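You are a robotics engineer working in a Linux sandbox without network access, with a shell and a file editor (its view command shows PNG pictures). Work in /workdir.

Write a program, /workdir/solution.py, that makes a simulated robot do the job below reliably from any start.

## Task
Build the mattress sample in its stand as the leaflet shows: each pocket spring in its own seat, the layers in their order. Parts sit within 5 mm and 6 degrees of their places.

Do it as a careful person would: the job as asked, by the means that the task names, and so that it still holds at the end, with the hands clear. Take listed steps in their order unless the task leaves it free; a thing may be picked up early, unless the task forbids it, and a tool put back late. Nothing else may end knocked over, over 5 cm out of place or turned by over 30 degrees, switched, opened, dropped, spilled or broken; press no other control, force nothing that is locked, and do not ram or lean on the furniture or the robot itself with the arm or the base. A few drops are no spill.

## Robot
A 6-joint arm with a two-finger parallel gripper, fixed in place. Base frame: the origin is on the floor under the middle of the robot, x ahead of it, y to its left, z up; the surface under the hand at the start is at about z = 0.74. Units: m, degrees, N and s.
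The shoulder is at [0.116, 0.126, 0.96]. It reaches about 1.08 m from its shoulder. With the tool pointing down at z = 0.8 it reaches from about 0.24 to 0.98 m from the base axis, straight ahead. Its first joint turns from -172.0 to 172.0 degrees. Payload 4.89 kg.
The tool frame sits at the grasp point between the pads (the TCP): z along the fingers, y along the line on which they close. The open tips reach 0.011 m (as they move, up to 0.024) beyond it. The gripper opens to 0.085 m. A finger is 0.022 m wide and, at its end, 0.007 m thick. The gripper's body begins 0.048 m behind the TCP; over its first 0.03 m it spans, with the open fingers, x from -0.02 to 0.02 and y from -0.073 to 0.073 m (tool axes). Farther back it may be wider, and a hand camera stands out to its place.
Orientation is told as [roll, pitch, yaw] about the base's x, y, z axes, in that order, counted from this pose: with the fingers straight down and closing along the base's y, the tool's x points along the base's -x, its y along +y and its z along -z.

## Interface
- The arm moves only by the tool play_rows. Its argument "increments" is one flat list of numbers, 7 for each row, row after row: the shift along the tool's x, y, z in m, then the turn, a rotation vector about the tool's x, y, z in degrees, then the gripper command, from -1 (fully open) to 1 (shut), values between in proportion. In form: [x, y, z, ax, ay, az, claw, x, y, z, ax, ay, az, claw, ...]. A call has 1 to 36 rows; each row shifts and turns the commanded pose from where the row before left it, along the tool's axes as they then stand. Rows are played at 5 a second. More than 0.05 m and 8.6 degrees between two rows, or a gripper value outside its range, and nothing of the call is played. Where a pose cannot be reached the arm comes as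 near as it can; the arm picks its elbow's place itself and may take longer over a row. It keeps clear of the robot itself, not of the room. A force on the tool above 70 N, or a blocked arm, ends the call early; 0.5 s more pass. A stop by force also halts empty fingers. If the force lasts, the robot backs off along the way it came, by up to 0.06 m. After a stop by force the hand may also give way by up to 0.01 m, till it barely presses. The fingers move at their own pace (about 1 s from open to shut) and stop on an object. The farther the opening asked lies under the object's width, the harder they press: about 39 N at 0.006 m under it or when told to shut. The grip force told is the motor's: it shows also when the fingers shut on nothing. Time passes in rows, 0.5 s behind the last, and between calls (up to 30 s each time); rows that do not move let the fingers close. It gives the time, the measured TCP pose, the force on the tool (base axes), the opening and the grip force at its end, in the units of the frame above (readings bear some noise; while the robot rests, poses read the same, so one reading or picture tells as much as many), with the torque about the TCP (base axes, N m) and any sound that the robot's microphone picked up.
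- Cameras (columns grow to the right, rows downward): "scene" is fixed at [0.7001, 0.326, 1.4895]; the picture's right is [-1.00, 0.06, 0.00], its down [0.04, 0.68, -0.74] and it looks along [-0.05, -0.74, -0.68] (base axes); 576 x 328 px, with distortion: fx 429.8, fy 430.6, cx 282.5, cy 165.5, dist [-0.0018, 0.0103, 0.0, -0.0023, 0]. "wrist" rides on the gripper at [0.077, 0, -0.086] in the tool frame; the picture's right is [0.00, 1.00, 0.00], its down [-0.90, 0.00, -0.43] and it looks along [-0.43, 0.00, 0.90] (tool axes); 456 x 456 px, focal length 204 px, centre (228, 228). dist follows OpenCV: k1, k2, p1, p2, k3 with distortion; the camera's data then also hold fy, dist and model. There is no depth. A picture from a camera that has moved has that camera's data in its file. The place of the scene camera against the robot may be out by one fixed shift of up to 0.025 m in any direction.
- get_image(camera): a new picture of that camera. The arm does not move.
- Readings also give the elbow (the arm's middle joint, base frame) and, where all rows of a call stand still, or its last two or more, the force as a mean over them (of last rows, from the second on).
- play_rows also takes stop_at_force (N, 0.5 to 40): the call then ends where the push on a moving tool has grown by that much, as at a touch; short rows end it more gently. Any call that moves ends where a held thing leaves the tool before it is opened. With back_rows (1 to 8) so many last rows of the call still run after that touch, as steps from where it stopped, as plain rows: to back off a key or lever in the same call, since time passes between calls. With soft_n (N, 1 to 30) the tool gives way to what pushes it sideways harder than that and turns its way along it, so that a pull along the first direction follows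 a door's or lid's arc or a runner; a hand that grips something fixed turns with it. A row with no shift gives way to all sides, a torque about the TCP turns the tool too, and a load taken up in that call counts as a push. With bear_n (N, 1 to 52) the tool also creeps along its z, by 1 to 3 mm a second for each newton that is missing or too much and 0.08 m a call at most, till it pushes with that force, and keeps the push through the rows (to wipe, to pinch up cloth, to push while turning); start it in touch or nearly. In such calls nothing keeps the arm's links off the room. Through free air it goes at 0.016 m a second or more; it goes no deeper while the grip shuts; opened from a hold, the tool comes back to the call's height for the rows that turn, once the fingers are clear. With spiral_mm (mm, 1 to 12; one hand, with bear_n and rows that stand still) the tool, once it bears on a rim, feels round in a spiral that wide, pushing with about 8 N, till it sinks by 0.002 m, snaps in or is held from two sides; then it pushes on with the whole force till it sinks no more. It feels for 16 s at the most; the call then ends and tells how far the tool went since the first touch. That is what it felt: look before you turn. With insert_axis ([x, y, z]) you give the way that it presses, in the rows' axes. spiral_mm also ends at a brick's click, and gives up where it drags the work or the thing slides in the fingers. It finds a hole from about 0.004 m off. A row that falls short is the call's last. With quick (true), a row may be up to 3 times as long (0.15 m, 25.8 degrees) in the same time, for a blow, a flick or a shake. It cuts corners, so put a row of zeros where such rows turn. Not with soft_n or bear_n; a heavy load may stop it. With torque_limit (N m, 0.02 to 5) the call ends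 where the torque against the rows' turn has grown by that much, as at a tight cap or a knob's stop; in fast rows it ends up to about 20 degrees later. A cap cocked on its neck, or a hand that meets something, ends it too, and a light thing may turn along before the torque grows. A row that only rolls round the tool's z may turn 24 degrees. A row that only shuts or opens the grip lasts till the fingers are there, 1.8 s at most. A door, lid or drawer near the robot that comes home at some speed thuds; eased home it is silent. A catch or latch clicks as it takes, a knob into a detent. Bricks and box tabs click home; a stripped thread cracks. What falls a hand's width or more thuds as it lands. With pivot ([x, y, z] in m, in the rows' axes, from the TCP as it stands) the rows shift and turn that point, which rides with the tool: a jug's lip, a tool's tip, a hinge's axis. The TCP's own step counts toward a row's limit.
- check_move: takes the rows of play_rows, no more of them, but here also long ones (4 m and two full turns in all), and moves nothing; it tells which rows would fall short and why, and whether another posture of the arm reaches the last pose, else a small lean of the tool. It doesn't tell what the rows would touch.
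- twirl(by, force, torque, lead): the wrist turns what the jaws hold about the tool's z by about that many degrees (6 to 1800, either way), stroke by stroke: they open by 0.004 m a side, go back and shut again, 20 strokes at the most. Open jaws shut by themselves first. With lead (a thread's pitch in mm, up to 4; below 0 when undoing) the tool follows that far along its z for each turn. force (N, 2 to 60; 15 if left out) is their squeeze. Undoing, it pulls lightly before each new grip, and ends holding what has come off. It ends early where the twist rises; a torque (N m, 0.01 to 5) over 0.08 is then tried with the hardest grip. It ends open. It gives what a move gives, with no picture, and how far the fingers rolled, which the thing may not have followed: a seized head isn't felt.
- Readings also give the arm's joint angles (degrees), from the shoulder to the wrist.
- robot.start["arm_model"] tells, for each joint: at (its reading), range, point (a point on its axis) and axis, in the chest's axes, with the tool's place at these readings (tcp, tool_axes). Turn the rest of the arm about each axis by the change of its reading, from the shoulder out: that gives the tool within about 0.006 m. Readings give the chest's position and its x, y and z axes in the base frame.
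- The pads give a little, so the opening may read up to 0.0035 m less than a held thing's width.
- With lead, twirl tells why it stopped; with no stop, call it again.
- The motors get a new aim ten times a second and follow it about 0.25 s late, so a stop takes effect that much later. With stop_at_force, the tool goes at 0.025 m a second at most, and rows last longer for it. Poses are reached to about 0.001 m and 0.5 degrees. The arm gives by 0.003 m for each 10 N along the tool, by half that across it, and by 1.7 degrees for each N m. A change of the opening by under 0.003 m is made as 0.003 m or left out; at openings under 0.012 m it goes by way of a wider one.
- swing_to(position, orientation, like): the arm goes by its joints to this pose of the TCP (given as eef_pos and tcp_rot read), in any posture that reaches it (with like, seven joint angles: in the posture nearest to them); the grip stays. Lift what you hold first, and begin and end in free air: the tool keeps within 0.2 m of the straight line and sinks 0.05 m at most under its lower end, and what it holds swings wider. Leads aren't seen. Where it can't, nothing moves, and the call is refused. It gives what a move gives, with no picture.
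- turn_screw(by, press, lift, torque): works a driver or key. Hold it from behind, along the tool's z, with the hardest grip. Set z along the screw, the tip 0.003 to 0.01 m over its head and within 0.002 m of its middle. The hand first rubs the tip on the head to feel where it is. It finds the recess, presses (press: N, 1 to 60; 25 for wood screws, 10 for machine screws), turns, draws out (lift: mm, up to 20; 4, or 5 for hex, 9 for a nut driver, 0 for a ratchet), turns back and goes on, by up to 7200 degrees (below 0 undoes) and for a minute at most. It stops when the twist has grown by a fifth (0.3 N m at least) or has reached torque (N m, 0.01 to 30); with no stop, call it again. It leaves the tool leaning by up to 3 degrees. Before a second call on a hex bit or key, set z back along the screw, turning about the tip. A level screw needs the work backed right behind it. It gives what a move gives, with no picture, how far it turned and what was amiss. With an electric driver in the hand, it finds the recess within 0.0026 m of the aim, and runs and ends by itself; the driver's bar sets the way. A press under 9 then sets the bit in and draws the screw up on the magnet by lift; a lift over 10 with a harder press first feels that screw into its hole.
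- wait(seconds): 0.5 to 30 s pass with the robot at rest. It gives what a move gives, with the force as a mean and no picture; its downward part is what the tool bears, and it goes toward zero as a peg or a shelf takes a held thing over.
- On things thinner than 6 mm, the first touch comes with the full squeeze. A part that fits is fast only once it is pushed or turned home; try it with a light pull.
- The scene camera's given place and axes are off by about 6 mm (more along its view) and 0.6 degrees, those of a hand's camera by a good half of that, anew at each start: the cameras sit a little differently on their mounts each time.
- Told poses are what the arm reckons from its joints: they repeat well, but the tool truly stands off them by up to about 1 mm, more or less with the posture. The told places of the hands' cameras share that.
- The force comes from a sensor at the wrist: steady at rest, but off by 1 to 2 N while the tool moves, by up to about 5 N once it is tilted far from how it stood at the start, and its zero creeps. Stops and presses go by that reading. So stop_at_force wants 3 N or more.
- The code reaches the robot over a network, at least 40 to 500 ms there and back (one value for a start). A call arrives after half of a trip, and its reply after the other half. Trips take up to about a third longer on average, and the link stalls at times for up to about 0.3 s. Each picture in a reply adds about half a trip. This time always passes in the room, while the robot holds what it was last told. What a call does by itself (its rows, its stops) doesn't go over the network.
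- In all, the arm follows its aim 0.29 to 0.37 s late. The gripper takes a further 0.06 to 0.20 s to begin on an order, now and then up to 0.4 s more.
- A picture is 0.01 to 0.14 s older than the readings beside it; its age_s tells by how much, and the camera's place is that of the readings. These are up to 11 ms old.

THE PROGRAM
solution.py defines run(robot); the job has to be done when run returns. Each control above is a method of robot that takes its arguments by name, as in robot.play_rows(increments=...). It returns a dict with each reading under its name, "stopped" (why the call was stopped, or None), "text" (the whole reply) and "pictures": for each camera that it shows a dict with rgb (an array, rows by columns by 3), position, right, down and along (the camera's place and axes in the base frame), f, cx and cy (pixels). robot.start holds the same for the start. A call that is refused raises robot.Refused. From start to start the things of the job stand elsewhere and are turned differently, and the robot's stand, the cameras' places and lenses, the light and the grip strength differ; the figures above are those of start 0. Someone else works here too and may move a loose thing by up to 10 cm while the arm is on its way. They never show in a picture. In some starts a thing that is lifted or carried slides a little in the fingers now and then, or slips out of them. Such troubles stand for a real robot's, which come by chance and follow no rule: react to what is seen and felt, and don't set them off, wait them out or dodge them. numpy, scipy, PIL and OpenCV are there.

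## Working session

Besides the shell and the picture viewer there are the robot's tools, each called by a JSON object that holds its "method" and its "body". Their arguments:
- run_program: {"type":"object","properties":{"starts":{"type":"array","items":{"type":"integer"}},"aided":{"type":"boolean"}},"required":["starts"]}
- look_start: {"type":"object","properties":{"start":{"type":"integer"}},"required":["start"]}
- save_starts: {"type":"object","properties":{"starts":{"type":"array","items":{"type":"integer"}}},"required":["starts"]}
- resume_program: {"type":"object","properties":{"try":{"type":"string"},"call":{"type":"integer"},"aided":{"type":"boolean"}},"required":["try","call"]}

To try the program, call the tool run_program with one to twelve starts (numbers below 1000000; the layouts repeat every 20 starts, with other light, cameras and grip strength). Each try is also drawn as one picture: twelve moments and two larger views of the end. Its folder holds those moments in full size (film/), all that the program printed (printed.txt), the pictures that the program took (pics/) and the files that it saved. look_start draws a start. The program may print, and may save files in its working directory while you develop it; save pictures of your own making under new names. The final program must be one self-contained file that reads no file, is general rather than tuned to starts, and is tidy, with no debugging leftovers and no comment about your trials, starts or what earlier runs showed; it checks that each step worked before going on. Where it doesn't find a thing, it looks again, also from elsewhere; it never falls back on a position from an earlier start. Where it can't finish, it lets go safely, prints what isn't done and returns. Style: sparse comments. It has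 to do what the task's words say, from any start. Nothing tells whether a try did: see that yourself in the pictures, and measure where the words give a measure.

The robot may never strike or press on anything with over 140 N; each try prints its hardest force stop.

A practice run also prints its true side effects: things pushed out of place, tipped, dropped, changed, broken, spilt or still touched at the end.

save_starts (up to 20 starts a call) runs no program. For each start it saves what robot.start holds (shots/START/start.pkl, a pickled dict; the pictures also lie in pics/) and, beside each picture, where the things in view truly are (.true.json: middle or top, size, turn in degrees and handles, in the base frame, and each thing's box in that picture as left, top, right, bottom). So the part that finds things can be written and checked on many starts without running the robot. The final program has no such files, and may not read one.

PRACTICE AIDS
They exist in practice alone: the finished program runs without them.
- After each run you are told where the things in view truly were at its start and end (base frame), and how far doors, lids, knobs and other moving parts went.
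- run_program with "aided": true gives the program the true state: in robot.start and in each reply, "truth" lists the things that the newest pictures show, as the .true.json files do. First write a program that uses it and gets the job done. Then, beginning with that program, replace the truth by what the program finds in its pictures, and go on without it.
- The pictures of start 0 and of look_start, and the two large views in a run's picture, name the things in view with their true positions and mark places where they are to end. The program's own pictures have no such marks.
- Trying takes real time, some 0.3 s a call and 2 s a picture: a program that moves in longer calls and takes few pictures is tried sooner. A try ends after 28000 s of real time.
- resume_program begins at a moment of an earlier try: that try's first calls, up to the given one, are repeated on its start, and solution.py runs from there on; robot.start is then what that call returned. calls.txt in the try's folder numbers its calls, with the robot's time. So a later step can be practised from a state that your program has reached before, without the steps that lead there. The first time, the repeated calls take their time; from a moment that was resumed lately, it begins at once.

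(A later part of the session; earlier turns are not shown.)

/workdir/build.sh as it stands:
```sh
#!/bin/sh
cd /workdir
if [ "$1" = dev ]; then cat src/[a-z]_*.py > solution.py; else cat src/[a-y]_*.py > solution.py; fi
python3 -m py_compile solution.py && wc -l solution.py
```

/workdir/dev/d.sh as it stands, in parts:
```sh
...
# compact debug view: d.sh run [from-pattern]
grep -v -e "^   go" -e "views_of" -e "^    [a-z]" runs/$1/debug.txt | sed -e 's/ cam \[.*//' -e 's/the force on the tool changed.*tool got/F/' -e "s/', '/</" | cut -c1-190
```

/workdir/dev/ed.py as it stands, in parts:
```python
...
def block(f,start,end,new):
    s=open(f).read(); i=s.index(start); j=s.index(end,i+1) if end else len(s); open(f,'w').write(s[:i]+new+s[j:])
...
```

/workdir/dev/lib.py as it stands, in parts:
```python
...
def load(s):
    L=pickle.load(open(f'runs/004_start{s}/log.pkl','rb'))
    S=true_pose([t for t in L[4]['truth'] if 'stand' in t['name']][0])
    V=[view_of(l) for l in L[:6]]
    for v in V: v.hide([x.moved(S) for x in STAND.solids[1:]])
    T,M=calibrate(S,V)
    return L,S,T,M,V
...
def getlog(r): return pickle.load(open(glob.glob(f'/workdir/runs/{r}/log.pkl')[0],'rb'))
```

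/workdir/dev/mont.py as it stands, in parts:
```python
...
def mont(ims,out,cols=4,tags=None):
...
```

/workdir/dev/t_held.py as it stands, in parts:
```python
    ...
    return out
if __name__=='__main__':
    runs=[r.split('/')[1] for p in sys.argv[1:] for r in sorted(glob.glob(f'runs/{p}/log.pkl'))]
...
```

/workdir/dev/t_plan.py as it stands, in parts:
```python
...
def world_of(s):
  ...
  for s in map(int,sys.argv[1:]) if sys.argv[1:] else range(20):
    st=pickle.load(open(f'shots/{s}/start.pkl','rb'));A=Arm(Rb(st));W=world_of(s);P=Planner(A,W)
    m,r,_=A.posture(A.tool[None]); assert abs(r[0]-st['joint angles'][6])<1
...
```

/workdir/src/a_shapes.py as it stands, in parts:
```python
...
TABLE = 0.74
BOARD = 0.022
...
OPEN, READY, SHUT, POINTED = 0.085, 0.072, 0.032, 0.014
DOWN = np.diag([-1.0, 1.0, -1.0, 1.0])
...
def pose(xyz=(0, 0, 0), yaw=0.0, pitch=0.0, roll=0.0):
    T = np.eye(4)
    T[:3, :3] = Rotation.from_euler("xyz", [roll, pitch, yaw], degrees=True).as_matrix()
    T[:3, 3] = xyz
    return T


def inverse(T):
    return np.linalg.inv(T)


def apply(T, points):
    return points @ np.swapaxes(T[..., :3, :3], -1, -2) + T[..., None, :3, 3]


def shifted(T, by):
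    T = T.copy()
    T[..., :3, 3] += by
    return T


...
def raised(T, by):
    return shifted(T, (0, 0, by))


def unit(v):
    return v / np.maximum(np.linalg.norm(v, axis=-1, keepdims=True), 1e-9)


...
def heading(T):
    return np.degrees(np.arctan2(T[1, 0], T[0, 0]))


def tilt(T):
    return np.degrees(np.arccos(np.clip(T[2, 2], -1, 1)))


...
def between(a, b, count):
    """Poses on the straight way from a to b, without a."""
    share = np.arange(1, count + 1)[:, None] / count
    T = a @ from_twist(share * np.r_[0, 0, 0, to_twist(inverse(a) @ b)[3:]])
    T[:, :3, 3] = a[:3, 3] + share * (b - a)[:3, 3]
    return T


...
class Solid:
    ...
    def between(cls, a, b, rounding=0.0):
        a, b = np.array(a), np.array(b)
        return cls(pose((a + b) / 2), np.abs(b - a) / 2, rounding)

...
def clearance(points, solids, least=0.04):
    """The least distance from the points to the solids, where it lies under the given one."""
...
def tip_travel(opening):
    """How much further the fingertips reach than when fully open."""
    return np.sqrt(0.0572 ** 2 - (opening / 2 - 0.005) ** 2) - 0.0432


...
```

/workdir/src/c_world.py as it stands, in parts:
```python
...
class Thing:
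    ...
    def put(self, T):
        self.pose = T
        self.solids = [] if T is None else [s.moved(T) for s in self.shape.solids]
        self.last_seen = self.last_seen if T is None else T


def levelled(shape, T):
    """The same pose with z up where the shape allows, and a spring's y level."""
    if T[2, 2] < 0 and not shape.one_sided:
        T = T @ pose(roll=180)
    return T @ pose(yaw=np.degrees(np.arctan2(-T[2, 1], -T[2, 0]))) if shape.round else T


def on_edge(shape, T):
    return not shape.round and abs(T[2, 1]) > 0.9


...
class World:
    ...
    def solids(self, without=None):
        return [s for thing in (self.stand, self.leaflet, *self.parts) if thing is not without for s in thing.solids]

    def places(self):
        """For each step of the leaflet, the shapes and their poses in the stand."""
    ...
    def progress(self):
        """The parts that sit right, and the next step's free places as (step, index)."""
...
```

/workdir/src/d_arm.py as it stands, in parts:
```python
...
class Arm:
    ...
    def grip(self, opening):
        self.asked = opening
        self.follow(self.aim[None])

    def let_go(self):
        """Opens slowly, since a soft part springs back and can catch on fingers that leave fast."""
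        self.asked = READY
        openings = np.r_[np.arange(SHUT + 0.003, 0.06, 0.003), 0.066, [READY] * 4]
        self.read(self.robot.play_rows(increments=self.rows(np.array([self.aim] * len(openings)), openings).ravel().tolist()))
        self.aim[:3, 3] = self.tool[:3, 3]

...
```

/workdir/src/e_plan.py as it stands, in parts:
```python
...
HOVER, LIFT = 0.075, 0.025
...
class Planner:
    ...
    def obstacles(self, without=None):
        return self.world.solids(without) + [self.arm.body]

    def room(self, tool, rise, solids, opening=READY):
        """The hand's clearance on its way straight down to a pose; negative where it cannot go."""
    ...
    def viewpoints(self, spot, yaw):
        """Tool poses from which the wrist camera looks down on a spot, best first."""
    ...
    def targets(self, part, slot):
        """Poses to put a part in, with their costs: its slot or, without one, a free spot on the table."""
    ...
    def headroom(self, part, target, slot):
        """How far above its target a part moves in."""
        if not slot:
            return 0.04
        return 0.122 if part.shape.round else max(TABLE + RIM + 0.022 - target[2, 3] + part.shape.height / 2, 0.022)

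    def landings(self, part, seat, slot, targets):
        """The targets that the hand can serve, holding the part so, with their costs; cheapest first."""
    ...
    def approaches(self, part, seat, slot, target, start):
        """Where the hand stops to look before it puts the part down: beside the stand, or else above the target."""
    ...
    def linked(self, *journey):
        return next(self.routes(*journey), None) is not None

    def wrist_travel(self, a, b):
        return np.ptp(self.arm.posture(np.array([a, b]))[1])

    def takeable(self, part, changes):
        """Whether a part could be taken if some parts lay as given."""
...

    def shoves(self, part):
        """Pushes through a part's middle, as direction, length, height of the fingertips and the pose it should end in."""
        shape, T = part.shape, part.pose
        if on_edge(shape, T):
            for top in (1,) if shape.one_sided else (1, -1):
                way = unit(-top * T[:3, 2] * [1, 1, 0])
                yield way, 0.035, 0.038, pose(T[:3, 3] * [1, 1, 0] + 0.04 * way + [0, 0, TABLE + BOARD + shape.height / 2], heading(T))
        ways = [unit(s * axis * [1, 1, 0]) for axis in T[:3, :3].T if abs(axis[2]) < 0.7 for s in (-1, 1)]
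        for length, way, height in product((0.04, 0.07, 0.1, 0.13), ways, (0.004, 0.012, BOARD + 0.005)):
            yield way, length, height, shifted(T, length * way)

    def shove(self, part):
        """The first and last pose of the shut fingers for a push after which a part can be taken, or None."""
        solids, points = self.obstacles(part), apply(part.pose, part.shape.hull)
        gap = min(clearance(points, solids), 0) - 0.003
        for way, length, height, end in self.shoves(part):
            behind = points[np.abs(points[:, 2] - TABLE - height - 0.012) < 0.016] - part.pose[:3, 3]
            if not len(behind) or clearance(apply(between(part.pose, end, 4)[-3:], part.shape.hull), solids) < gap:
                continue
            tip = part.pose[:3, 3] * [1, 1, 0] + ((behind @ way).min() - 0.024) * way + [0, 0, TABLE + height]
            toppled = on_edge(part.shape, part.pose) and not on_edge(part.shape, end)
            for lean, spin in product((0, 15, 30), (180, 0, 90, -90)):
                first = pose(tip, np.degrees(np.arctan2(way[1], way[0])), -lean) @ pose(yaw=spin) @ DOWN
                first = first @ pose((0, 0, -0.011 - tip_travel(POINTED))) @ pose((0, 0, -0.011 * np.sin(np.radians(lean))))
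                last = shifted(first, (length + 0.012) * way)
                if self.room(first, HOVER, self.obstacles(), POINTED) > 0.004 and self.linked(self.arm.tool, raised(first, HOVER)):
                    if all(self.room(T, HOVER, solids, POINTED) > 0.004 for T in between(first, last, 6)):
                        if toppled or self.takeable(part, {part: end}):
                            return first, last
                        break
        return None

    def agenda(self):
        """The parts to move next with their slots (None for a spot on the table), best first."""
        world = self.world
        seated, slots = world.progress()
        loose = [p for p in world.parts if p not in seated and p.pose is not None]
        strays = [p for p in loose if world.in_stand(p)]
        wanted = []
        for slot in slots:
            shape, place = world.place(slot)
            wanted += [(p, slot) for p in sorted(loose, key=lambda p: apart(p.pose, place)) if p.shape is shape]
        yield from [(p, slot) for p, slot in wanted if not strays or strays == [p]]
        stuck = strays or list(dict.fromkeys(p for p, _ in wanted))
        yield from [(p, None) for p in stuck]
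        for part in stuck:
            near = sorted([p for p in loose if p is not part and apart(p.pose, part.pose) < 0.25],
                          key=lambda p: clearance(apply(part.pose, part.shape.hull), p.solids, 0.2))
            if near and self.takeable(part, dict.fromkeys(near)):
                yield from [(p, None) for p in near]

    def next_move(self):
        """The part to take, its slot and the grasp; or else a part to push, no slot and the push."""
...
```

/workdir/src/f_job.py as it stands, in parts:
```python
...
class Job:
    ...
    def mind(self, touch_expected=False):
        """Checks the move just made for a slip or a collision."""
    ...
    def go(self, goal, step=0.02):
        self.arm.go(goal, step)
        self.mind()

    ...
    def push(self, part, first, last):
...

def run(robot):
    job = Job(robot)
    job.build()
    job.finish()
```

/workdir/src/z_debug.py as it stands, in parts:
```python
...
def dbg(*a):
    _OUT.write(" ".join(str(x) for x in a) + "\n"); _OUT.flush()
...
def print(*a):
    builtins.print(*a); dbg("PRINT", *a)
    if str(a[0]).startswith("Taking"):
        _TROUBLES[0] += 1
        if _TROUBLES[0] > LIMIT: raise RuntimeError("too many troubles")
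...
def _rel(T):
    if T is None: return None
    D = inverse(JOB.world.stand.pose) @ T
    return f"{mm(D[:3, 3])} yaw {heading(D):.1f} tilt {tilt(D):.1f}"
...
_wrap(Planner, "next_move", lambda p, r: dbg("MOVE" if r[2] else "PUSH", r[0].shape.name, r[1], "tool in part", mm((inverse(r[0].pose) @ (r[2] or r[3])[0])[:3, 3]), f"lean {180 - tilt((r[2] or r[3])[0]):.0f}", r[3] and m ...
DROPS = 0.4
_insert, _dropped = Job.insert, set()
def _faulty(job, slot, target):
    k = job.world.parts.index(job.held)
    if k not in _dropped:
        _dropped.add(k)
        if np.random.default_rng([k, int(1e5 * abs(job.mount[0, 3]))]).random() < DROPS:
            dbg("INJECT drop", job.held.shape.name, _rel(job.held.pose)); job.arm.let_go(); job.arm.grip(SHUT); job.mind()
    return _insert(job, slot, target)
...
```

```bash
cd /workdir && cat > dev/t_lying.py <<'E'
from dev.t_plan import *
from multiprocessing import Pool
def one(a):
    s,seed=a;rng=np.random.default_rng(seed*100+s)
    st=pickle.load(open(f'shots/{s}/start.pkl','rb'));A=Arm(Rb(st));W=world_of(s);P=Planner(A,W)
    n=rng.choice([0,5,6,7]) if sys.argv[1]=='L' else rng.integers(1,5)
    for p,(sh,T) in list(zip(W.parts,sum(W.places(),[])))[:n]: p.put(T)
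    part=W.parts[n];S=W.stand.pose;sh=part.shape;edge_=rng.random()<.5
    for k in range(5000):
        y=rng.uniform(.06,.13)*rng.choice([-1,1])
        if sh.round: T=S@pose((rng.uniform(-.2,.2),y,.0255),yaw=rng.uniform(0,360),pitch=90)
        elif edge_: T=S@pose((rng.uniform(-.03,.03),y,.028),yaw=rng.normal()*5,roll=rng.choice([90,-90]))
        else: T=S@pose((rng.uniform(-.03,.03),y*.8,sh.height/2),yaw=rng.normal()*3)
        if clearance(apply(T,sh.hull),W.solids(part))>0.001: break
    part.put(levelled(sh,T));D=inverse(S)@T
    A.tool=next(P.viewpoints(S[:3,3],heading(S)+90));out=[f'{s} n{n} at {D[0,3]:.2f},{D[1,3]:.3f} z {np.round(D[:3,2],1)}:'];t0=time.time()
    for k in range(9):
        if part in W.progress()[0]: break
        try: p,slot,gr,push=P.next_move()
        except Trouble: out.append('FAIL');break
        if push:
            d=(push[1]-push[0])[:3,3];way=unit(d);ln=np.linalg.norm(d)-.012
            if on_edge(p.shape,p.pose) and abs(ln-.035)<.001: p.put(pose(p.pose[:3,3]*[1,1,0]+.04*way+[0,0,TABLE+p.shape.height/2],heading(p.pose)));out.append('topple')
            else: p.put(shifted(p.pose,way*ln));out.append(f'push {p.shape.colour}{np.round(way*ln@S[:3,:3],2)[:2]}')
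            if clearance(apply(p.pose,p.shape.hull),W.solids(p))<0: p.put(raised(p.pose,BOARD));out.append('(on board)')
            out.append('lean%.0f'%(180-tilt(push[0])));A.tool=raised(push[1],HOVER);continue
        tool,g=gr;seat=inverse(g)
        opts=sorted(P.landings(p,seat,slot,P.targets(p,slot)),key=lambda o:o[0]+P.wrist_travel(tool,o[1]@g)/300)
        opts=[o for o in opts if any(P.linked(raised(tool,LIFT),x,p,seat) for x in P.approaches(p,seat,slot,o[1],tool))]
        target=opts[0][1]
        if p is part or not slot: out.append('%s%s(lean %.0f>%.0f sh %.0f)'%('S' if p is part else p.shape.colour,'!' if slot else '^' if tilt(target)<10 else '_',180-tilt(tool),180-tilt(target@g),g[0,3]*1000))
        p.put(levelled(p.shape,target));A.tool=raised(target@g,HOVER)
    else: out.append('LOOP')
    return ' '.join(out)+' %.0fs'%(time.time()-t0)
if __name__=='__main__':
    for r in Pool(2).imap(one,[(s,int(k)) for k in sys.argv[2:] for s in range(0,20,2) for s in [s+int(k)%2]]): print(r,flush=True)
E
OMP_NUM_THREADS=1 timeout 560 python3 -m dev.t_lying L 0 1
```

```text
0 n7 at 0.01,0.102 z [0.1 1.  0. ]: topple (on board) lean15 FAIL 35s
2 n7 at -0.02,-0.117 z [-0.2  1.   0. ]: FAIL 81s
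4 n6 at -0.03,0.103 z [0. 0. 1.]: S!(lean 0>0 sh -25) 0s
6 n5 at -0.01,0.086 z [-0.1 -1.   0. ]: FAIL 13s
8 n6 at 0.03,-0.102 z [0. 0. 1.]: S!(lean 0>0 sh -25) 1s
10 n7 at -0.02,0.118 z [-0. -1.  0.]: FAIL 6s
12 n6 at -0.03,0.096 z [0. 0. 1.]: push yellow[-0.07 -0.  ] lean0 S^(lean 0>0 sh -80) S!(lean 0>0 sh -25) 21s
14 n0 at 0.01,0.113 z [-0.1  1.   0. ]: FAIL 3s
16 n6 at 0.02,-0.121 z [ 0. -1.  0.]: topple (on board) lean0 FAIL 5s
18 n7 at 0.03,0.099 z [0. 0. 1.]: push white[0.04 0.  ] lean30 S^(lean 15>15 sh -80) S!(lean 0>0 sh -25) 14s
1 n5 at 0.01,0.115 z [-0. -1.  0.]: topple lean0 S!(lean 0>0 sh -25) 0s
3 n6 at 0.01,-0.094 z [-0. -1.  0.]: FAIL 7s
5 n5 at 0.01,0.092 z [0. 0. 1.]: FAIL 2s
7 n0 at 0.01,0.095 z [-0.1 -1.   0. ]: FAIL 1s
9 n6 at -0.01,0.090 z [0. 0. 1.]: FAIL 16s
11 n5 at 0.01,-0.095 z [-0.  1.  0.]: FAIL 8s
13 n5 at -0.02,0.095 z [0.1 1.  0. ]: FAIL 2s
15 n6 at -0.03,0.087 z [0. 0. 1.]: FAIL 12s
17 n0 at -0.01,-0.109 z [-0.1 -1.   0. ]: FAIL 7s
19 n5 at -0.02,0.094 z [0. 0. 1.]: FAIL 5s
```

```bash
cd /workdir && python3 - <<'E'
from dev.ed import *
sub(Z,".random() < DROPS:",".random() < DROPS and not job.held.shape.round:")
sub(Z,"DROPS = 0.4","DROPS = 1.0")
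E
./build.sh dev
```

```text
1614 solution.py
```

{"method": "run_program", "body": {"starts": [12,5,16,7], "aided": true}}

```text
start 12: the program ran to its end; ended at 746 s after 398 calls; force stops 0; side effects: none; picture: runs/021_start12/film.png
truly, at the start (base frame, m): base foam middle [0.857, -0.225, 0.752], turned 178.0 degrees; pocket spring middle [0.561, -0.634, 0.79], turned -168.0 degrees; pocket spring middle [0.629, -0.46, 0.79], turned -146.0 degrees; pocket spring middle [0.493, -0.704, 0.79], turned -32.0 degrees; pocket spring middle [0.54, -0.5, 0.79], turned 169.0 degrees; felt pad middle [0.317, -0.724, 0.748], turned -27.0 degrees; latex layer middle [0.72, -0.345, 0.752], turned -48.0 degrees; quilted top middle [0.337, -0.578, 0.753], turned 137.0 degrees; sample stand middle [0.474, -0.403, 0.831], turned -135.0 degrees
truly, at the end (base frame, m): base foam middle [0.473, -0.402, 0.774], turned -135.0 degrees; pocket spring middle [0.414, -0.46, 0.83], turned -168.0 degrees; pocket spring middle [0.493, -0.383, 0.83], turned -147.0 degrees; pocket spring middle [0.454, -0.422, 0.83], turned -2.0 degrees; pocket spring middle [0.531, -0.345, 0.83], turned 180.0 degrees; felt pad middle [0.474, -0.404, 0.888], turned 45.0 degrees; latex layer middle [0.473, -0.403, 0.908], turned -135.0 degrees; quilted top middle [0.473, -0.403, 0.933], turned -135.0 degrees; sample stand middle [0.474, -0.403, 0.831], turned -135.0 degrees; leaflet middle [0.769, -0.658, 0.873], turned -131.0 degrees
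Taking stock again: the base foam slipped out of the fingers.
Taking stock again: the white spring slipped out of the fingers.
Taking stock again: the blue spring slipped out of the fingers.
Taking stock again: the felt pad slipped out of the fingers.
Taking stock again: the latex layer slipped out of the fingers.
Taking stock again: the latex layer slipped out of the fingers.
Taking stock again: the quilted top slipped out of the fingers.
The sample is built.

start 5: the program ran to its end; ended at 639 s after 340 calls; force stops 0; side effects: none; picture: runs/021_start5/film.png
truly, at the start (base frame, m): base foam middle [0.458, -0.756, 0.752], turned -37.0 degrees; pocket spring middle [0.181, -0.686, 0.79], turned -108.0 degrees; pocket spring middle [-0.008, -0.796, 0.79], turned -121.0 degrees; pocket spring middle [-0.045, -0.698, 0.79], turned 18.0 degrees; pocket spring middle [0.178, -0.772, 0.79], turned -11.0 degrees; felt pad middle [-0.247, -0.618, 0.748], turned 91.0 degrees; latex layer middle [0.261, -0.659, 0.752], turned -89.0 degrees; quilted top middle [-0.161, -0.627, 0.753], turned -86.0 degrees
truly, at the end (base frame, m): base foam middle [0.05, -0.569, 0.774], turned 0.0 degrees; pocket spring middle [0.131, -0.57, 0.83], turned -61.0 degrees; pocket spring middle [0.023, -0.569, 0.83], turned -121.0 degrees; pocket spring middle [0.078, -0.569, 0.83], turned 17.0 degrees; pocket spring middle [-0.032, -0.57, 0.83], turned -26.0 degrees; felt pad middle [0.05, -0.571, 0.888], turned -180.0 degrees; latex layer middle [0.049, -0.57, 0.908], turned 180.0 degrees; quilted top middle [0.049, -0.571, 0.933], turned 0.0 degrees; sample stand middle [0.05, -0.57, 0.831], turned 180.0 degrees
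Taking stock again: the base foam slipped out of the fingers.
Taking stock again: the white spring slipped out of the fingers.
Taking stock again: the felt pad slipped out of the fingers.
Taking stock again: the latex layer slipped out of the fingers.
Taking stock again: the quilted top slipped out of the fingers.
The sample is built.

start 16: the program ran to its end; ended at 727 s after 313 calls; force stops 0; side effects: none; picture: runs/021_start16/film.png
truly, at the start (base frame, m): base foam middle [0.635, 0.545, 0.752], turned -154.0 degrees; pocket spring middle [0.759, 0.251, 0.79], turned -161.0 degrees; pocket spring middle [0.679, 0.271, 0.79], turned 70.0 degrees; pocket spring middle [0.765, 0.141, 0.79], turned 20.0 degrees; pocket spring middle [0.736, 0.022, 0.79], turned 86.0 degrees; felt pad middle [0.623, -0.218, 0.748], turned 163.0 degrees; latex layer middle [0.593, 0.381, 0.752], turned 171.0 degrees; quilted top middle [0.544, -0.055, 0.753], turned 1.0 degrees; sample stand middle [0.57, 0.15, 0.831], turned -90.0 degrees
truly, at the end (base frame, m): base foam middle [0.57, 0.149, 0.774], turned 90.0 degrees; pocket spring middle [0.569, 0.231, 0.83], turned 168.0 degrees; pocket spring middle [0.569, 0.177, 0.83], turned 41.0 degrees; pocket spring middle [0.57, 0.123, 0.83], turned 20.0 degrees; pocket spring middle [0.568, 0.067, 0.83], turned 102.0 degrees; felt pad middle [0.569, 0.149, 0.888], turned -90.0 degrees; latex layer middle [0.569, 0.149, 0.908], turned 90.0 degrees; quilted top middle [0.57, 0.15, 0.933], turned 90.0 degrees; sample stand middle [0.57, 0.15, 0.831], turned -90.0 degrees; leaflet middle [0.955, 0.162, 0.873], turned -87.0 degrees
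Taking stock again: the base foam slipped out of the fingers.
Taking stock again: the felt pad slipped out of the fingers.
Taking stock again: the latex layer slipped out of the fingers.
Taking stock again: the quilted top slipped out of the fingers.
The sample is built.

start 7: the program ran to its end; ended at 652 s after 314 calls; force stops 0; side effects: none; picture: runs/021_start7/film.png
truly, at the start (base frame, m): base foam middle [0.714, -0.241, 0.752], turned -60.0 degrees; pocket spring middle [0.624, -0.603, 0.79], turned 155.0 degrees; pocket spring middle [0.491, -0.631, 0.79], turned -12.0 degrees; pocket spring middle [0.776, -0.448, 0.79], turned -96.0 degrees; pocket spring middle [0.582, -0.714, 0.79], turned 15.0 degrees; felt pad middle [0.328, -0.767, 0.748], turned -35.0 degrees; latex layer middle [0.579, -0.28, 0.752], turned -41.0 degrees; quilted top middle [0.43, -0.722, 0.753], turned -47.0 degrees; sample stand middle [0.474, -0.474, 0.831], turned -135.0 degrees
truly, at the end (base frame, m): base foam middle [0.474, -0.474, 0.774], turned -135.0 degrees; pocket spring middle [0.533, -0.416, 0.83], turned 170.0 degrees; pocket spring middle [0.494, -0.455, 0.83], turned -12.0 degrees; pocket spring middle [0.455, -0.493, 0.83], turned -112.0 degrees; pocket spring middle [0.415, -0.532, 0.83], turned 0.0 degrees; felt pad middle [0.475, -0.473, 0.888], turned 45.0 degrees; latex layer middle [0.474, -0.473, 0.908], turned -135.0 degrees; quilted top middle [0.474, -0.473, 0.933], turned 45.0 degrees; sample stand middle [0.474, -0.474, 0.831], turned -135.0 degrees
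Taking stock again: the base foam slipped out of the fingers.
Taking stock again: the felt pad slipped out of the fingers.
Taking stock again: the latex layer slipped out of the fingers.
Taking stock again: the quilted top slipped out of the fingers.
The sample is built.
```

```bash
cd /workdir && for s in 12 5 16 7; do echo "== $s"; awk '/slipped/{f=1} f&&/find/{print; f=0} /INJECT|PUSH|left the tool|None tool/{print}' runs/021_start$s/debug.txt | sed -e 's/stopped in row//' -e 's/the held.*measured one//'| cut -c1-110; done
```

```text
== 12
INJECT drop base foam [0.2, -130.4, 214.3] yaw -0.0 tilt 0.3
   find base foam 5 [0.8, -131.3, 10.3] yaw -180.0 tilt 0.1 0.95 err [1.3, -1.9, -0.6] tilt 0
   stop 81  7:  [0.5164, -0.4466, 0.8893] [0.1, -0.4, 0.3] 0.0325 0.0 
   find white spring 5 [23.2, 118.7, 49.9] yaw 119.1 tilt 0.0 0.94 err [1.6, -1.5, 0.7] tilt 0
   stop 157  5:  [0.4924, -0.4614, 0.9809] [0.2, -0.1, -0.2] 0.032 0.1 
   find blue spring 5 [11.6, 137.5, 49.4] yaw 20.4 tilt 0.1 0.95 err [1.4, -1.0, 0.1] tilt 0
INJECT drop felt pad [0.1, 131.1, 211.5] yaw -0.1 tilt 0.3
   find felt pad 5 [-51.2, 119.9, 7.8] yaw -175.5 tilt 0.1 0.91 err [1.5, -2.4, 0.6] tilt 0
   stop 279  20:  [0.5476, -0.5119, 0.8202] [0.2, 0.0, 0.1] 0.0325 0.0 
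   find latex layer 5 [-29.4, 127.4, 11.4] yaw -169.2 tilt 0.1 0.92 err [1.5, -1.3, 0.1] tilt 0
INJECT drop latex layer [-0.1, 129.3, 214.4] yaw -0.1 tilt 0.0
   find latex layer 5 [-20.5, 129.2, 11.4] yaw 170.1 tilt 0.1 0.90 err [1.2, -1.5, 0.0] tilt 0
INJECT drop quilted top [0.3, 130.2, 215.5] yaw -0.3 tilt 0.1
   find quilted top 5 [-1.1, 128.3, 12.1] yaw 178.5 tilt 0.2 0.93 err [1.6, -1.9, -0.2] tilt 0
== 5
INJECT drop base foam [0.6, 129.9, 216.5] yaw -0.2 tilt 0.3
   find base foam 5 [0.5, 130.1, 111.6] yaw 0.0 tilt 0.2 0.89 err [-0.3, 0.3, 0.3] tilt 0
   stop 80  6:  [0.1652, -0.6904, 0.89] [0.0, 0.4, 0.1] 0.0319 0.1 
   find white spring 5 [-132.6, 116.0, 50.1] yaw -81.6 tilt 0.2 0.88 err [-0.2, 0.4, 0.5] tilt 0
INJECT drop felt pad [0.9, 130.2, 212.0] yaw 179.9 tilt 0.1
   find felt pad 5 [-0.6, 129.8, 7.7] yaw -179.6 tilt 0.2 0.88 err [0.1, -0.0, 0.5] tilt 0
INJECT drop latex layer [0.3, 130.5, 215.4] yaw 0.3 tilt 0.2
   find latex layer 5 [-58.1, 187.8, 11.1] yaw -172.6 tilt 0.3 0.89 err [0.3, -0.0, -0.3] tilt 180
INJECT drop quilted top [0.8, 130.4, 216.3] yaw 180.0 tilt 0.3
   find quilted top 5 [-0.0, 130.1, 11.9] yaw -180.0 tilt 0.2 0.78 err [0.2, -0.8, -0.3] tilt 0
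== 16
INJECT drop base foam [1.0, -129.5, 217.0] yaw 0.1 tilt 0.1
   find base foam 5 [2.9, -129.3, 13.0] yaw -180.0 tilt 0.1 0.93 err [0.6, -0.3, -0.6] tilt 0
INJECT drop felt pad [-0.0, 129.0, 214.5] yaw -180.0 tilt 0.2
   find felt pad 5 [66.1, 126.0, 17.7] yaw 178.4 tilt 13.9 0.71 err [0.6, -3.0, -5.3] tilt 30
INJECT drop latex layer [0.8, -130.6, 216.5] yaw 0.1 tilt 0.1
   find latex layer 5 [-40.5, -130.9, 12.9] yaw -179.8 tilt 0.1 0.91 err [0.4, -0.1, -0.6] tilt 0
INJECT drop quilted top [-0.2, -129.9, 218.4] yaw 179.8 tilt 0.2
   find quilted top 5 [2.1, -129.7, 13.9] yaw -178.9 tilt 0.1 0.91 err [1.0, 0.1, -0.6] tilt 0
== 7
INJECT drop base foam [-0.6, -128.8, 214.9] yaw 0.1 tilt 0.1
   find base foam 5 [0.1, -121.3, 11.0] yaw 179.8 tilt 0.0 0.92 err [-0.6, -0.7, -0.2] tilt 0
INJECT drop felt pad [-1.1, 129.6, 211.0] yaw -0.2 tilt 0.2
   find felt pad 5 [-28.0, 128.3, 7.7] yaw -179.8 tilt 0.1 0.91 err [-1.4, -0.7, 0.8] tilt 0
INJECT drop latex layer [-1.3, -129.8, 215.1] yaw 0.2 tilt 0.2
   find latex layer 5 [-45.3, -132.7, 11.7] yaw -163.4 tilt 0.1 0.87 err [-0.6, -0.9, 0.5] tilt 0
INJECT drop quilted top [0.3, 130.1, 216.5] yaw 180.0 tilt 0.3
   find quilted top 5 [1.0, 129.3, 11.6] yaw -178.5 tilt 0.1 0.86 err [-1.4, -0.4, -0.2] tilt 0
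```

```bash
cd /workdir && grep -n -A12 "INJECT drop latex" runs/021_start5/debug.txt | grep pic | cut -c1-60; grep -A40 "INJECT drop felt" runs/021_start16/debug.txt | grep -v "^    [a-z]\|   go" | cut -c1-150 | head -28; python3 - <<'E'
from dev.lib import *
L=getlog('021_start5')
idx=[i for i,l in enumerate(L) if l['tag'].startswith('between') or 'pick' in l['tag'] or 'hover' in l['tag']]
print([(i,L[i]['tag']) for i in idx][-10:])
E
```

```text
297- pic 63 call 254 t 481.8 ['views_of', 'survey'] z 1.049 
298- pic 64 call 257 t 486.3 ['views_of', 'survey'] z 1.049 
299- pic 65 call 260 t 489.3 ['views_of', 'survey'] z 1.063 
300- pic 66 call 263 t 495.0 ['views_of', 'survey'] z 1.042 
301- pic 67 call 267 t 504.1 ['views_of', 'survey'] z 1.049 
INJECT drop felt pad [-0.0, 129.0, 214.5] yaw -180.0 tilt 0.2
   wait 0.032 0.1
PRINT Taking stock again: the felt pad slipped out of the fingers.
 pic 44 call 179 t 419.3 ['views_of', 'survey'] z 1.049 w 0.072 f 0.1 cam [-0.6, 0.6, 0.2]
 pic 45 call 182 t 425.1 ['views_of', 'survey'] z 1.049 w 0.072 f 0.1 cam [-1.2, 0.6, 0.1]
 pic 46 call 185 t 431.0 ['views_of', 'survey'] z 1.049 w 0.072 f 0.0 cam [-0.4, 0.4, 0.3]
 pic 47 call 188 t 437.3 ['views_of', 'survey'] z 1.050 w 0.072 f 0.1 cam [-0.5, -0.9, 0.0]
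 pic 48 call 191 t 446.6 ['views_of', 'survey'] z 1.048 w 0.072 f 0.0 cam [0.2, 0.9, 0.5]
   stand True [569.9, 149.4] -89.95 0.89 exp 0.59
   find felt pad 5 [66.1, 126.0, 17.7] yaw 178.4 tilt 13.9 0.71 err [0.6, -3.0, -5.3] tilt 30
SURVEY mount [-2.1, 0.6, -4.2] stand [569.9, 149.4] leaflet [-7.2, 287.0, 1.5] yaw 2.6 tilt 0.1 
MOVE felt pad (2, 0) tool in part [25.0, 0.0, 16.9] lean 14 
 pic 49 call 194 t 458.3 ['look', 'hover'] z 0.847 w 0.0716 f 0.1 cam [0.6, 1.1, 0.5]
   track felt pad True [66.1, 128.0, 19.7] yaw 178.4 tilt 16.2 0.67 err [0.6, -1.0, -3.3] tilt 30
   feel [-0.5, 0.2, 0.0] [0.19, 0.02, -0.13] [0.8, 0.9, 0.7]
 pic 50 call 197 t 465.0 ['pick', 'transfer'] z 0.774 w 0.0716 f 0.0 cam [0.4, 1.0, 0.1]
   fingers 0.51
 pic 51 call 202 t 475.2 ['look', 'insert'] z 0.971 w 0.0364 f 20.1 cam [0.3, 0.6, 0.4]
   fingers 0.57
   held [-22.4, 0.9, 25.2] [-0.8, 0.5, -0.0] at [-1.5, 131.1, 207.9] yaw -0.1 tilt 0.1 err [-0.9, 1.2, -8.1] tilt 9
   track blue spring True [26.4, 0.5, 91.8] yaw 113.7 tilt 0.0 0.92 err [0.1, 0.5, -0.1] tilt 0
   track blue spring True [-27.2, 0.8, 91.8] yaw 82.1 tilt 0.0 0.97 err [-0.6, 1.8, -0.1] tilt 0
   track white spring True [-80.7, 0.3, 91.8] yaw 109.8 tilt 0.0 0.94 err [0.9, 1.2, -0.1] tilt 0
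   stays True 0.71 exp 0.30
   feel [-0.7, -0.9, 0.3] [0.09, -0.02, 0.05] [0.7, 0.5, 0.7]
 pic 52 call 207 t 483.1 ['look', 'insert'] z 0.963 w 0.0364 f 19.8 cam [0.5, 0.7, 0.0]
   fingers 0.68
   held [-23.0, 0.9, 24.9] [-0.8, 0.3, -0.1] at [1.2, -1.0, 199.9] yaw -0.2 tilt 0.2 err [-1.1, 1.1, -8.0] tilt 9
[(56, 'look<hover'), (57, 'pick<transfer'), (61, 'look<hover'), (62, 'pick<transfer'), (68, 'look<hover'), (69, 'pick<transfer'), (73, 'look<hover'), (74, 'pick<transfer'), (80, 'look<hover'), (81, 'pick<transfer')]
```

```bash
cd /workdir && python3 - <<'E'
from dev.lib import *
L=getlog('021_start16');M=getlog('021_start5')
ims=[np.asarray(l['pic']['rgb'])[:,:,::-1].copy() for l in (L[45],L[47],L[49],L[50],L[51],L[53],M[61],M[68])]
mont(ims,'pics/w.png',4,tags='45 47 49 50 51 53 latex flipped'.split())
for i in (45,49,50,51,52,53,54): print([ (t['centre'],t['size'],t['tilt'],t['yaw'],t['foot_top_z']) for t in L[i]['truth'] if 'felt' in t['name']])
E
```

```text
[([0.699, 0.084, 0.761], [0.256, 0.056, 0.016], 30, -92.0, [0.74, 0.782])]
[([0.699, 0.084, 0.761], [0.256, 0.056, 0.016], 30, -92.0, [0.74, 0.782])]
[([0.699, 0.084, 0.761], [0.256, 0.056, 0.016], 30, -92.0, [0.74, 0.782])]
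[([0.7, 0.15, 0.954], [0.256, 0.056, 0.016], 9, -90.0, [0.942, 0.966])]
[([0.568, 0.147, 0.946], [0.256, 0.056, 0.016], 9, -90.0, [0.934, 0.959])]
[([0.569, 0.149, 0.888], [0.256, 0.056, 0.016], 0, -90.0, [0.88, 0.896])]
[([0.569, 0.149, 0.888], [0.256, 0.056, 0.016], 0, -90.0, [0.88, 0.896])]
```

View /workdir/pics/w.png

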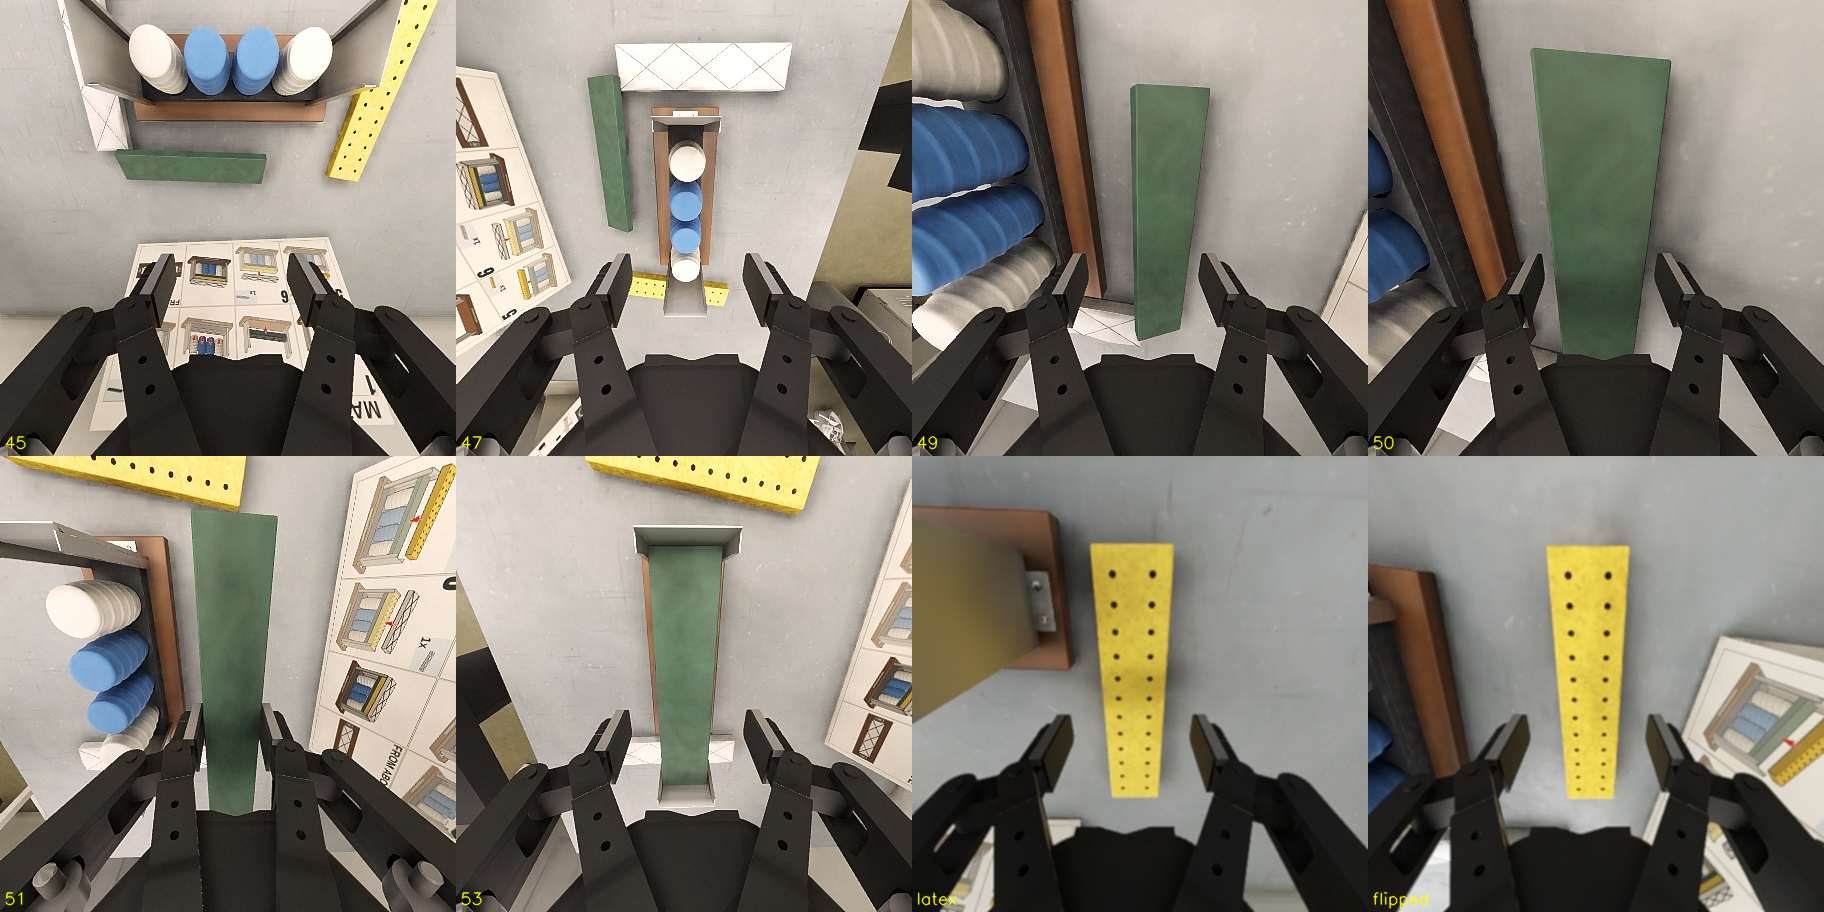

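```bash
cd /workdir && python3 - <<'E'
from dev.ed import *
block(E,"    def shoves(self, part):","    def agenda(self):",'''    def shoves(self, part):
        """Pushes through a part's middle: direction, length, height of the fingertips, and the pose it should end in."""
        shape, T = part.shape, part.pose
        if on_edge(shape, T):
            for top in (1,) if shape.one_sided else (1, -1):
                way = unit(-top * T[:3, 2] * [1, 1, 0])
                yield way, 0.035, 0.038, pose([*(T[:3, 3] + 0.04 * way)[:2], TABLE + BOARD + shape.height / 2], heading(T))
        else:
            ways = [unit(s * axis * [1, 1, 0]) for axis in T[:3, :3].T if abs(axis[2]) < 0.7 for s in (-1, 1)]
            for length, way, height in product((0.04, 0.07, 0.1, 0.13), ways, (0.004, BOARD + 0.005)):
                yield way, length, height, shifted(T, length * way)

    def stroke(self, part, way, length, height):
        """The first and last pose of the pointed fingers for a push, or None."""
        points = apply(part.pose, part.shape.hull)
        behind = (points[np.abs(points[:, 2] - TABLE - height - 0.012) < 0.016] - part.pose[:3, 3]) @ way
        for lean, spin in product((0, 15, -15, 30, -30), (180, 0, 90, -90)) if len(behind) else ():
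            gap = 0.008 - 0.0003 * min(lean, 0)
            tip = [*(part.pose[:3, 3] + (behind.min() - gap - 0.012) * way)[:2], TABLE + height + 0.0002 * abs(lean)]
            first = pose(tip, np.degrees(np.arctan2(way[1], way[0])), -lean) @ pose((0, 0, 0.011 + tip_travel(POINTED)), spin) @ DOWN
            last = shifted(first, (gap + length) * way)
            if self.room(first, HOVER, self.obstacles(), POINTED) > 0.003:
                if all(self.room(T, HOVER, self.obstacles(part), POINTED) > 0.003 for T in between(first, last, 6)):
                    if self.linked(self.arm.tool, raised(first, HOVER)):
                        return first, last
        return None

    def shove(self, part):
        """A push that lays a layer flat or moves a part to where it can be taken, or None."""
        solids, hull = self.obstacles(part), part.shape.hull
        least = min(clearance(apply(part.pose, hull), solids), 0) - 0.003
        for way, length, height, end in self.shoves(part):
            if clearance(apply(between(part.pose, end, 4)[1:], hull), solids) > least:
                push = self.stroke(part, way, length, height)
                if push and (on_edge(part.shape, part.pose) or self.takeable(part, {part: end})):
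                    return push
        return None

''')
block(Z,"DROPS =","def run(robot):",'''DROPS = 0.3
_insert, _dropped = Job.insert, set()
def _faulty(job, slot, target):
    k = job.world.parts.index(job.held)
    if k not in _dropped:
        _dropped.add(k)
        rng = np.random.default_rng([k, int(1e5 * abs(job.mount[0, 3]))])
        if rng.random() < DROPS:
            above = raised(target @ inverse(job.seat), job.planner.headroom(job.held, target, slot))
            job.go(between(job.arm.tool, above, 20)[rng.integers(4, 20)])
            dbg("INJECT drop", job.held.shape.name, _rel(job.held.pose)); job.arm.let_go(); job.arm.grip(SHUT); job.mind()
    return _insert(job, slot, target)
Job.insert = _faulty
''')
E
sed -i 's/ln=np.linalg.norm(d)-.012/ln=np.linalg.norm(d)-.008/; s/if on_edge(p.shape,p.pose) and abs(ln-.035)<.001/if on_edge(p.shape,p.pose)/; s/y=rng.uniform(.06,.13)/y=rng.uniform(.09,.14)/' dev/t_lying.py
./build.sh dev; OMP_NUM_THREADS=1 timeout 560 python3 -m dev.t_lying L 0 1
```

```text
1623 solution.py
0 n7 at -0.03,0.092 z [0. 1. 0.]: FAIL 0s
2 n7 at -0.02,-0.131 z [-0.2  1.   0. ]: topple lean0 S!(lean 0>0 sh -25) 0s
4 n6 at -0.03,0.111 z [0. 0. 1.]: S!(lean 0>0 sh -25) 0s
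6 n5 at -0.01,0.108 z [-0.1 -1.   0. ]: topple lean0 S!(lean 0>0 sh -25) 0s
8 n6 at -0.02,-0.091 z [0. 0. 1.]: push yellow[-0.1  0. ] lean0 S^(lean 0>0 sh -60) S!(lean 0>0 sh -25) 15s
10 n7 at -0.02,0.131 z [-0. -1.  0.]: topple lean0 S!(lean 0>0 sh -25) 0s
12 n6 at -0.03,0.106 z [0. 0. 1.]: S!(lean 0>0 sh -25) 0s
14 n0 at 0.02,-0.098 z [ 0.1 -1.   0. ]: topple (on board) lean0 S!(lean 0>0 sh 0) 1s
16 n6 at -0.01,0.095 z [ 0.2 -1.   0. ]: topple lean15 S!(lean 0>0 sh -25) 0s
18 n7 at 0.03,0.108 z [0. 0. 1.]: S!(lean 0>0 sh -25) 0s
1 n5 at 0.01,0.129 z [-0. -1.  0.]: topple lean0 S!(lean 0>0 sh -25) 0s
3 n6 at 0.02,-0.099 z [ 0.1 -1.   0. ]: FAIL 0s
5 n5 at 0.01,0.103 z [0. 0. 1.]: S!(lean 0>0 sh -25) 1s
7 n0 at 0.03,-0.111 z [-0. -1.  0.]: topple (on board) lean0 S!(lean 0>0 sh 0) 0s
9 n6 at -0.01,0.102 z [0. 0. 1.]: S!(lean 0>0 sh -25) 0s
11 n5 at 0.01,-0.115 z [-0.  1.  0.]: topple lean0 S!(lean 30>30 sh 0) 0s
13 n5 at 0.01,-0.097 z [ 0.1 -1.   0. ]: topple lean0 S!(lean 15>15 sh 0) 0s
15 n6 at 0.02,0.094 z [0. 0. 1.]: FAIL 9s
17 n0 at -0.01,-0.125 z [-0.1 -1.   0. ]: topple (on board) lean15 S!(lean 0>0 sh 0) 0s
19 n5 at -0.02,0.105 z [0. 0. 1.]: S!(lean 0>0 sh -25) 0s
```

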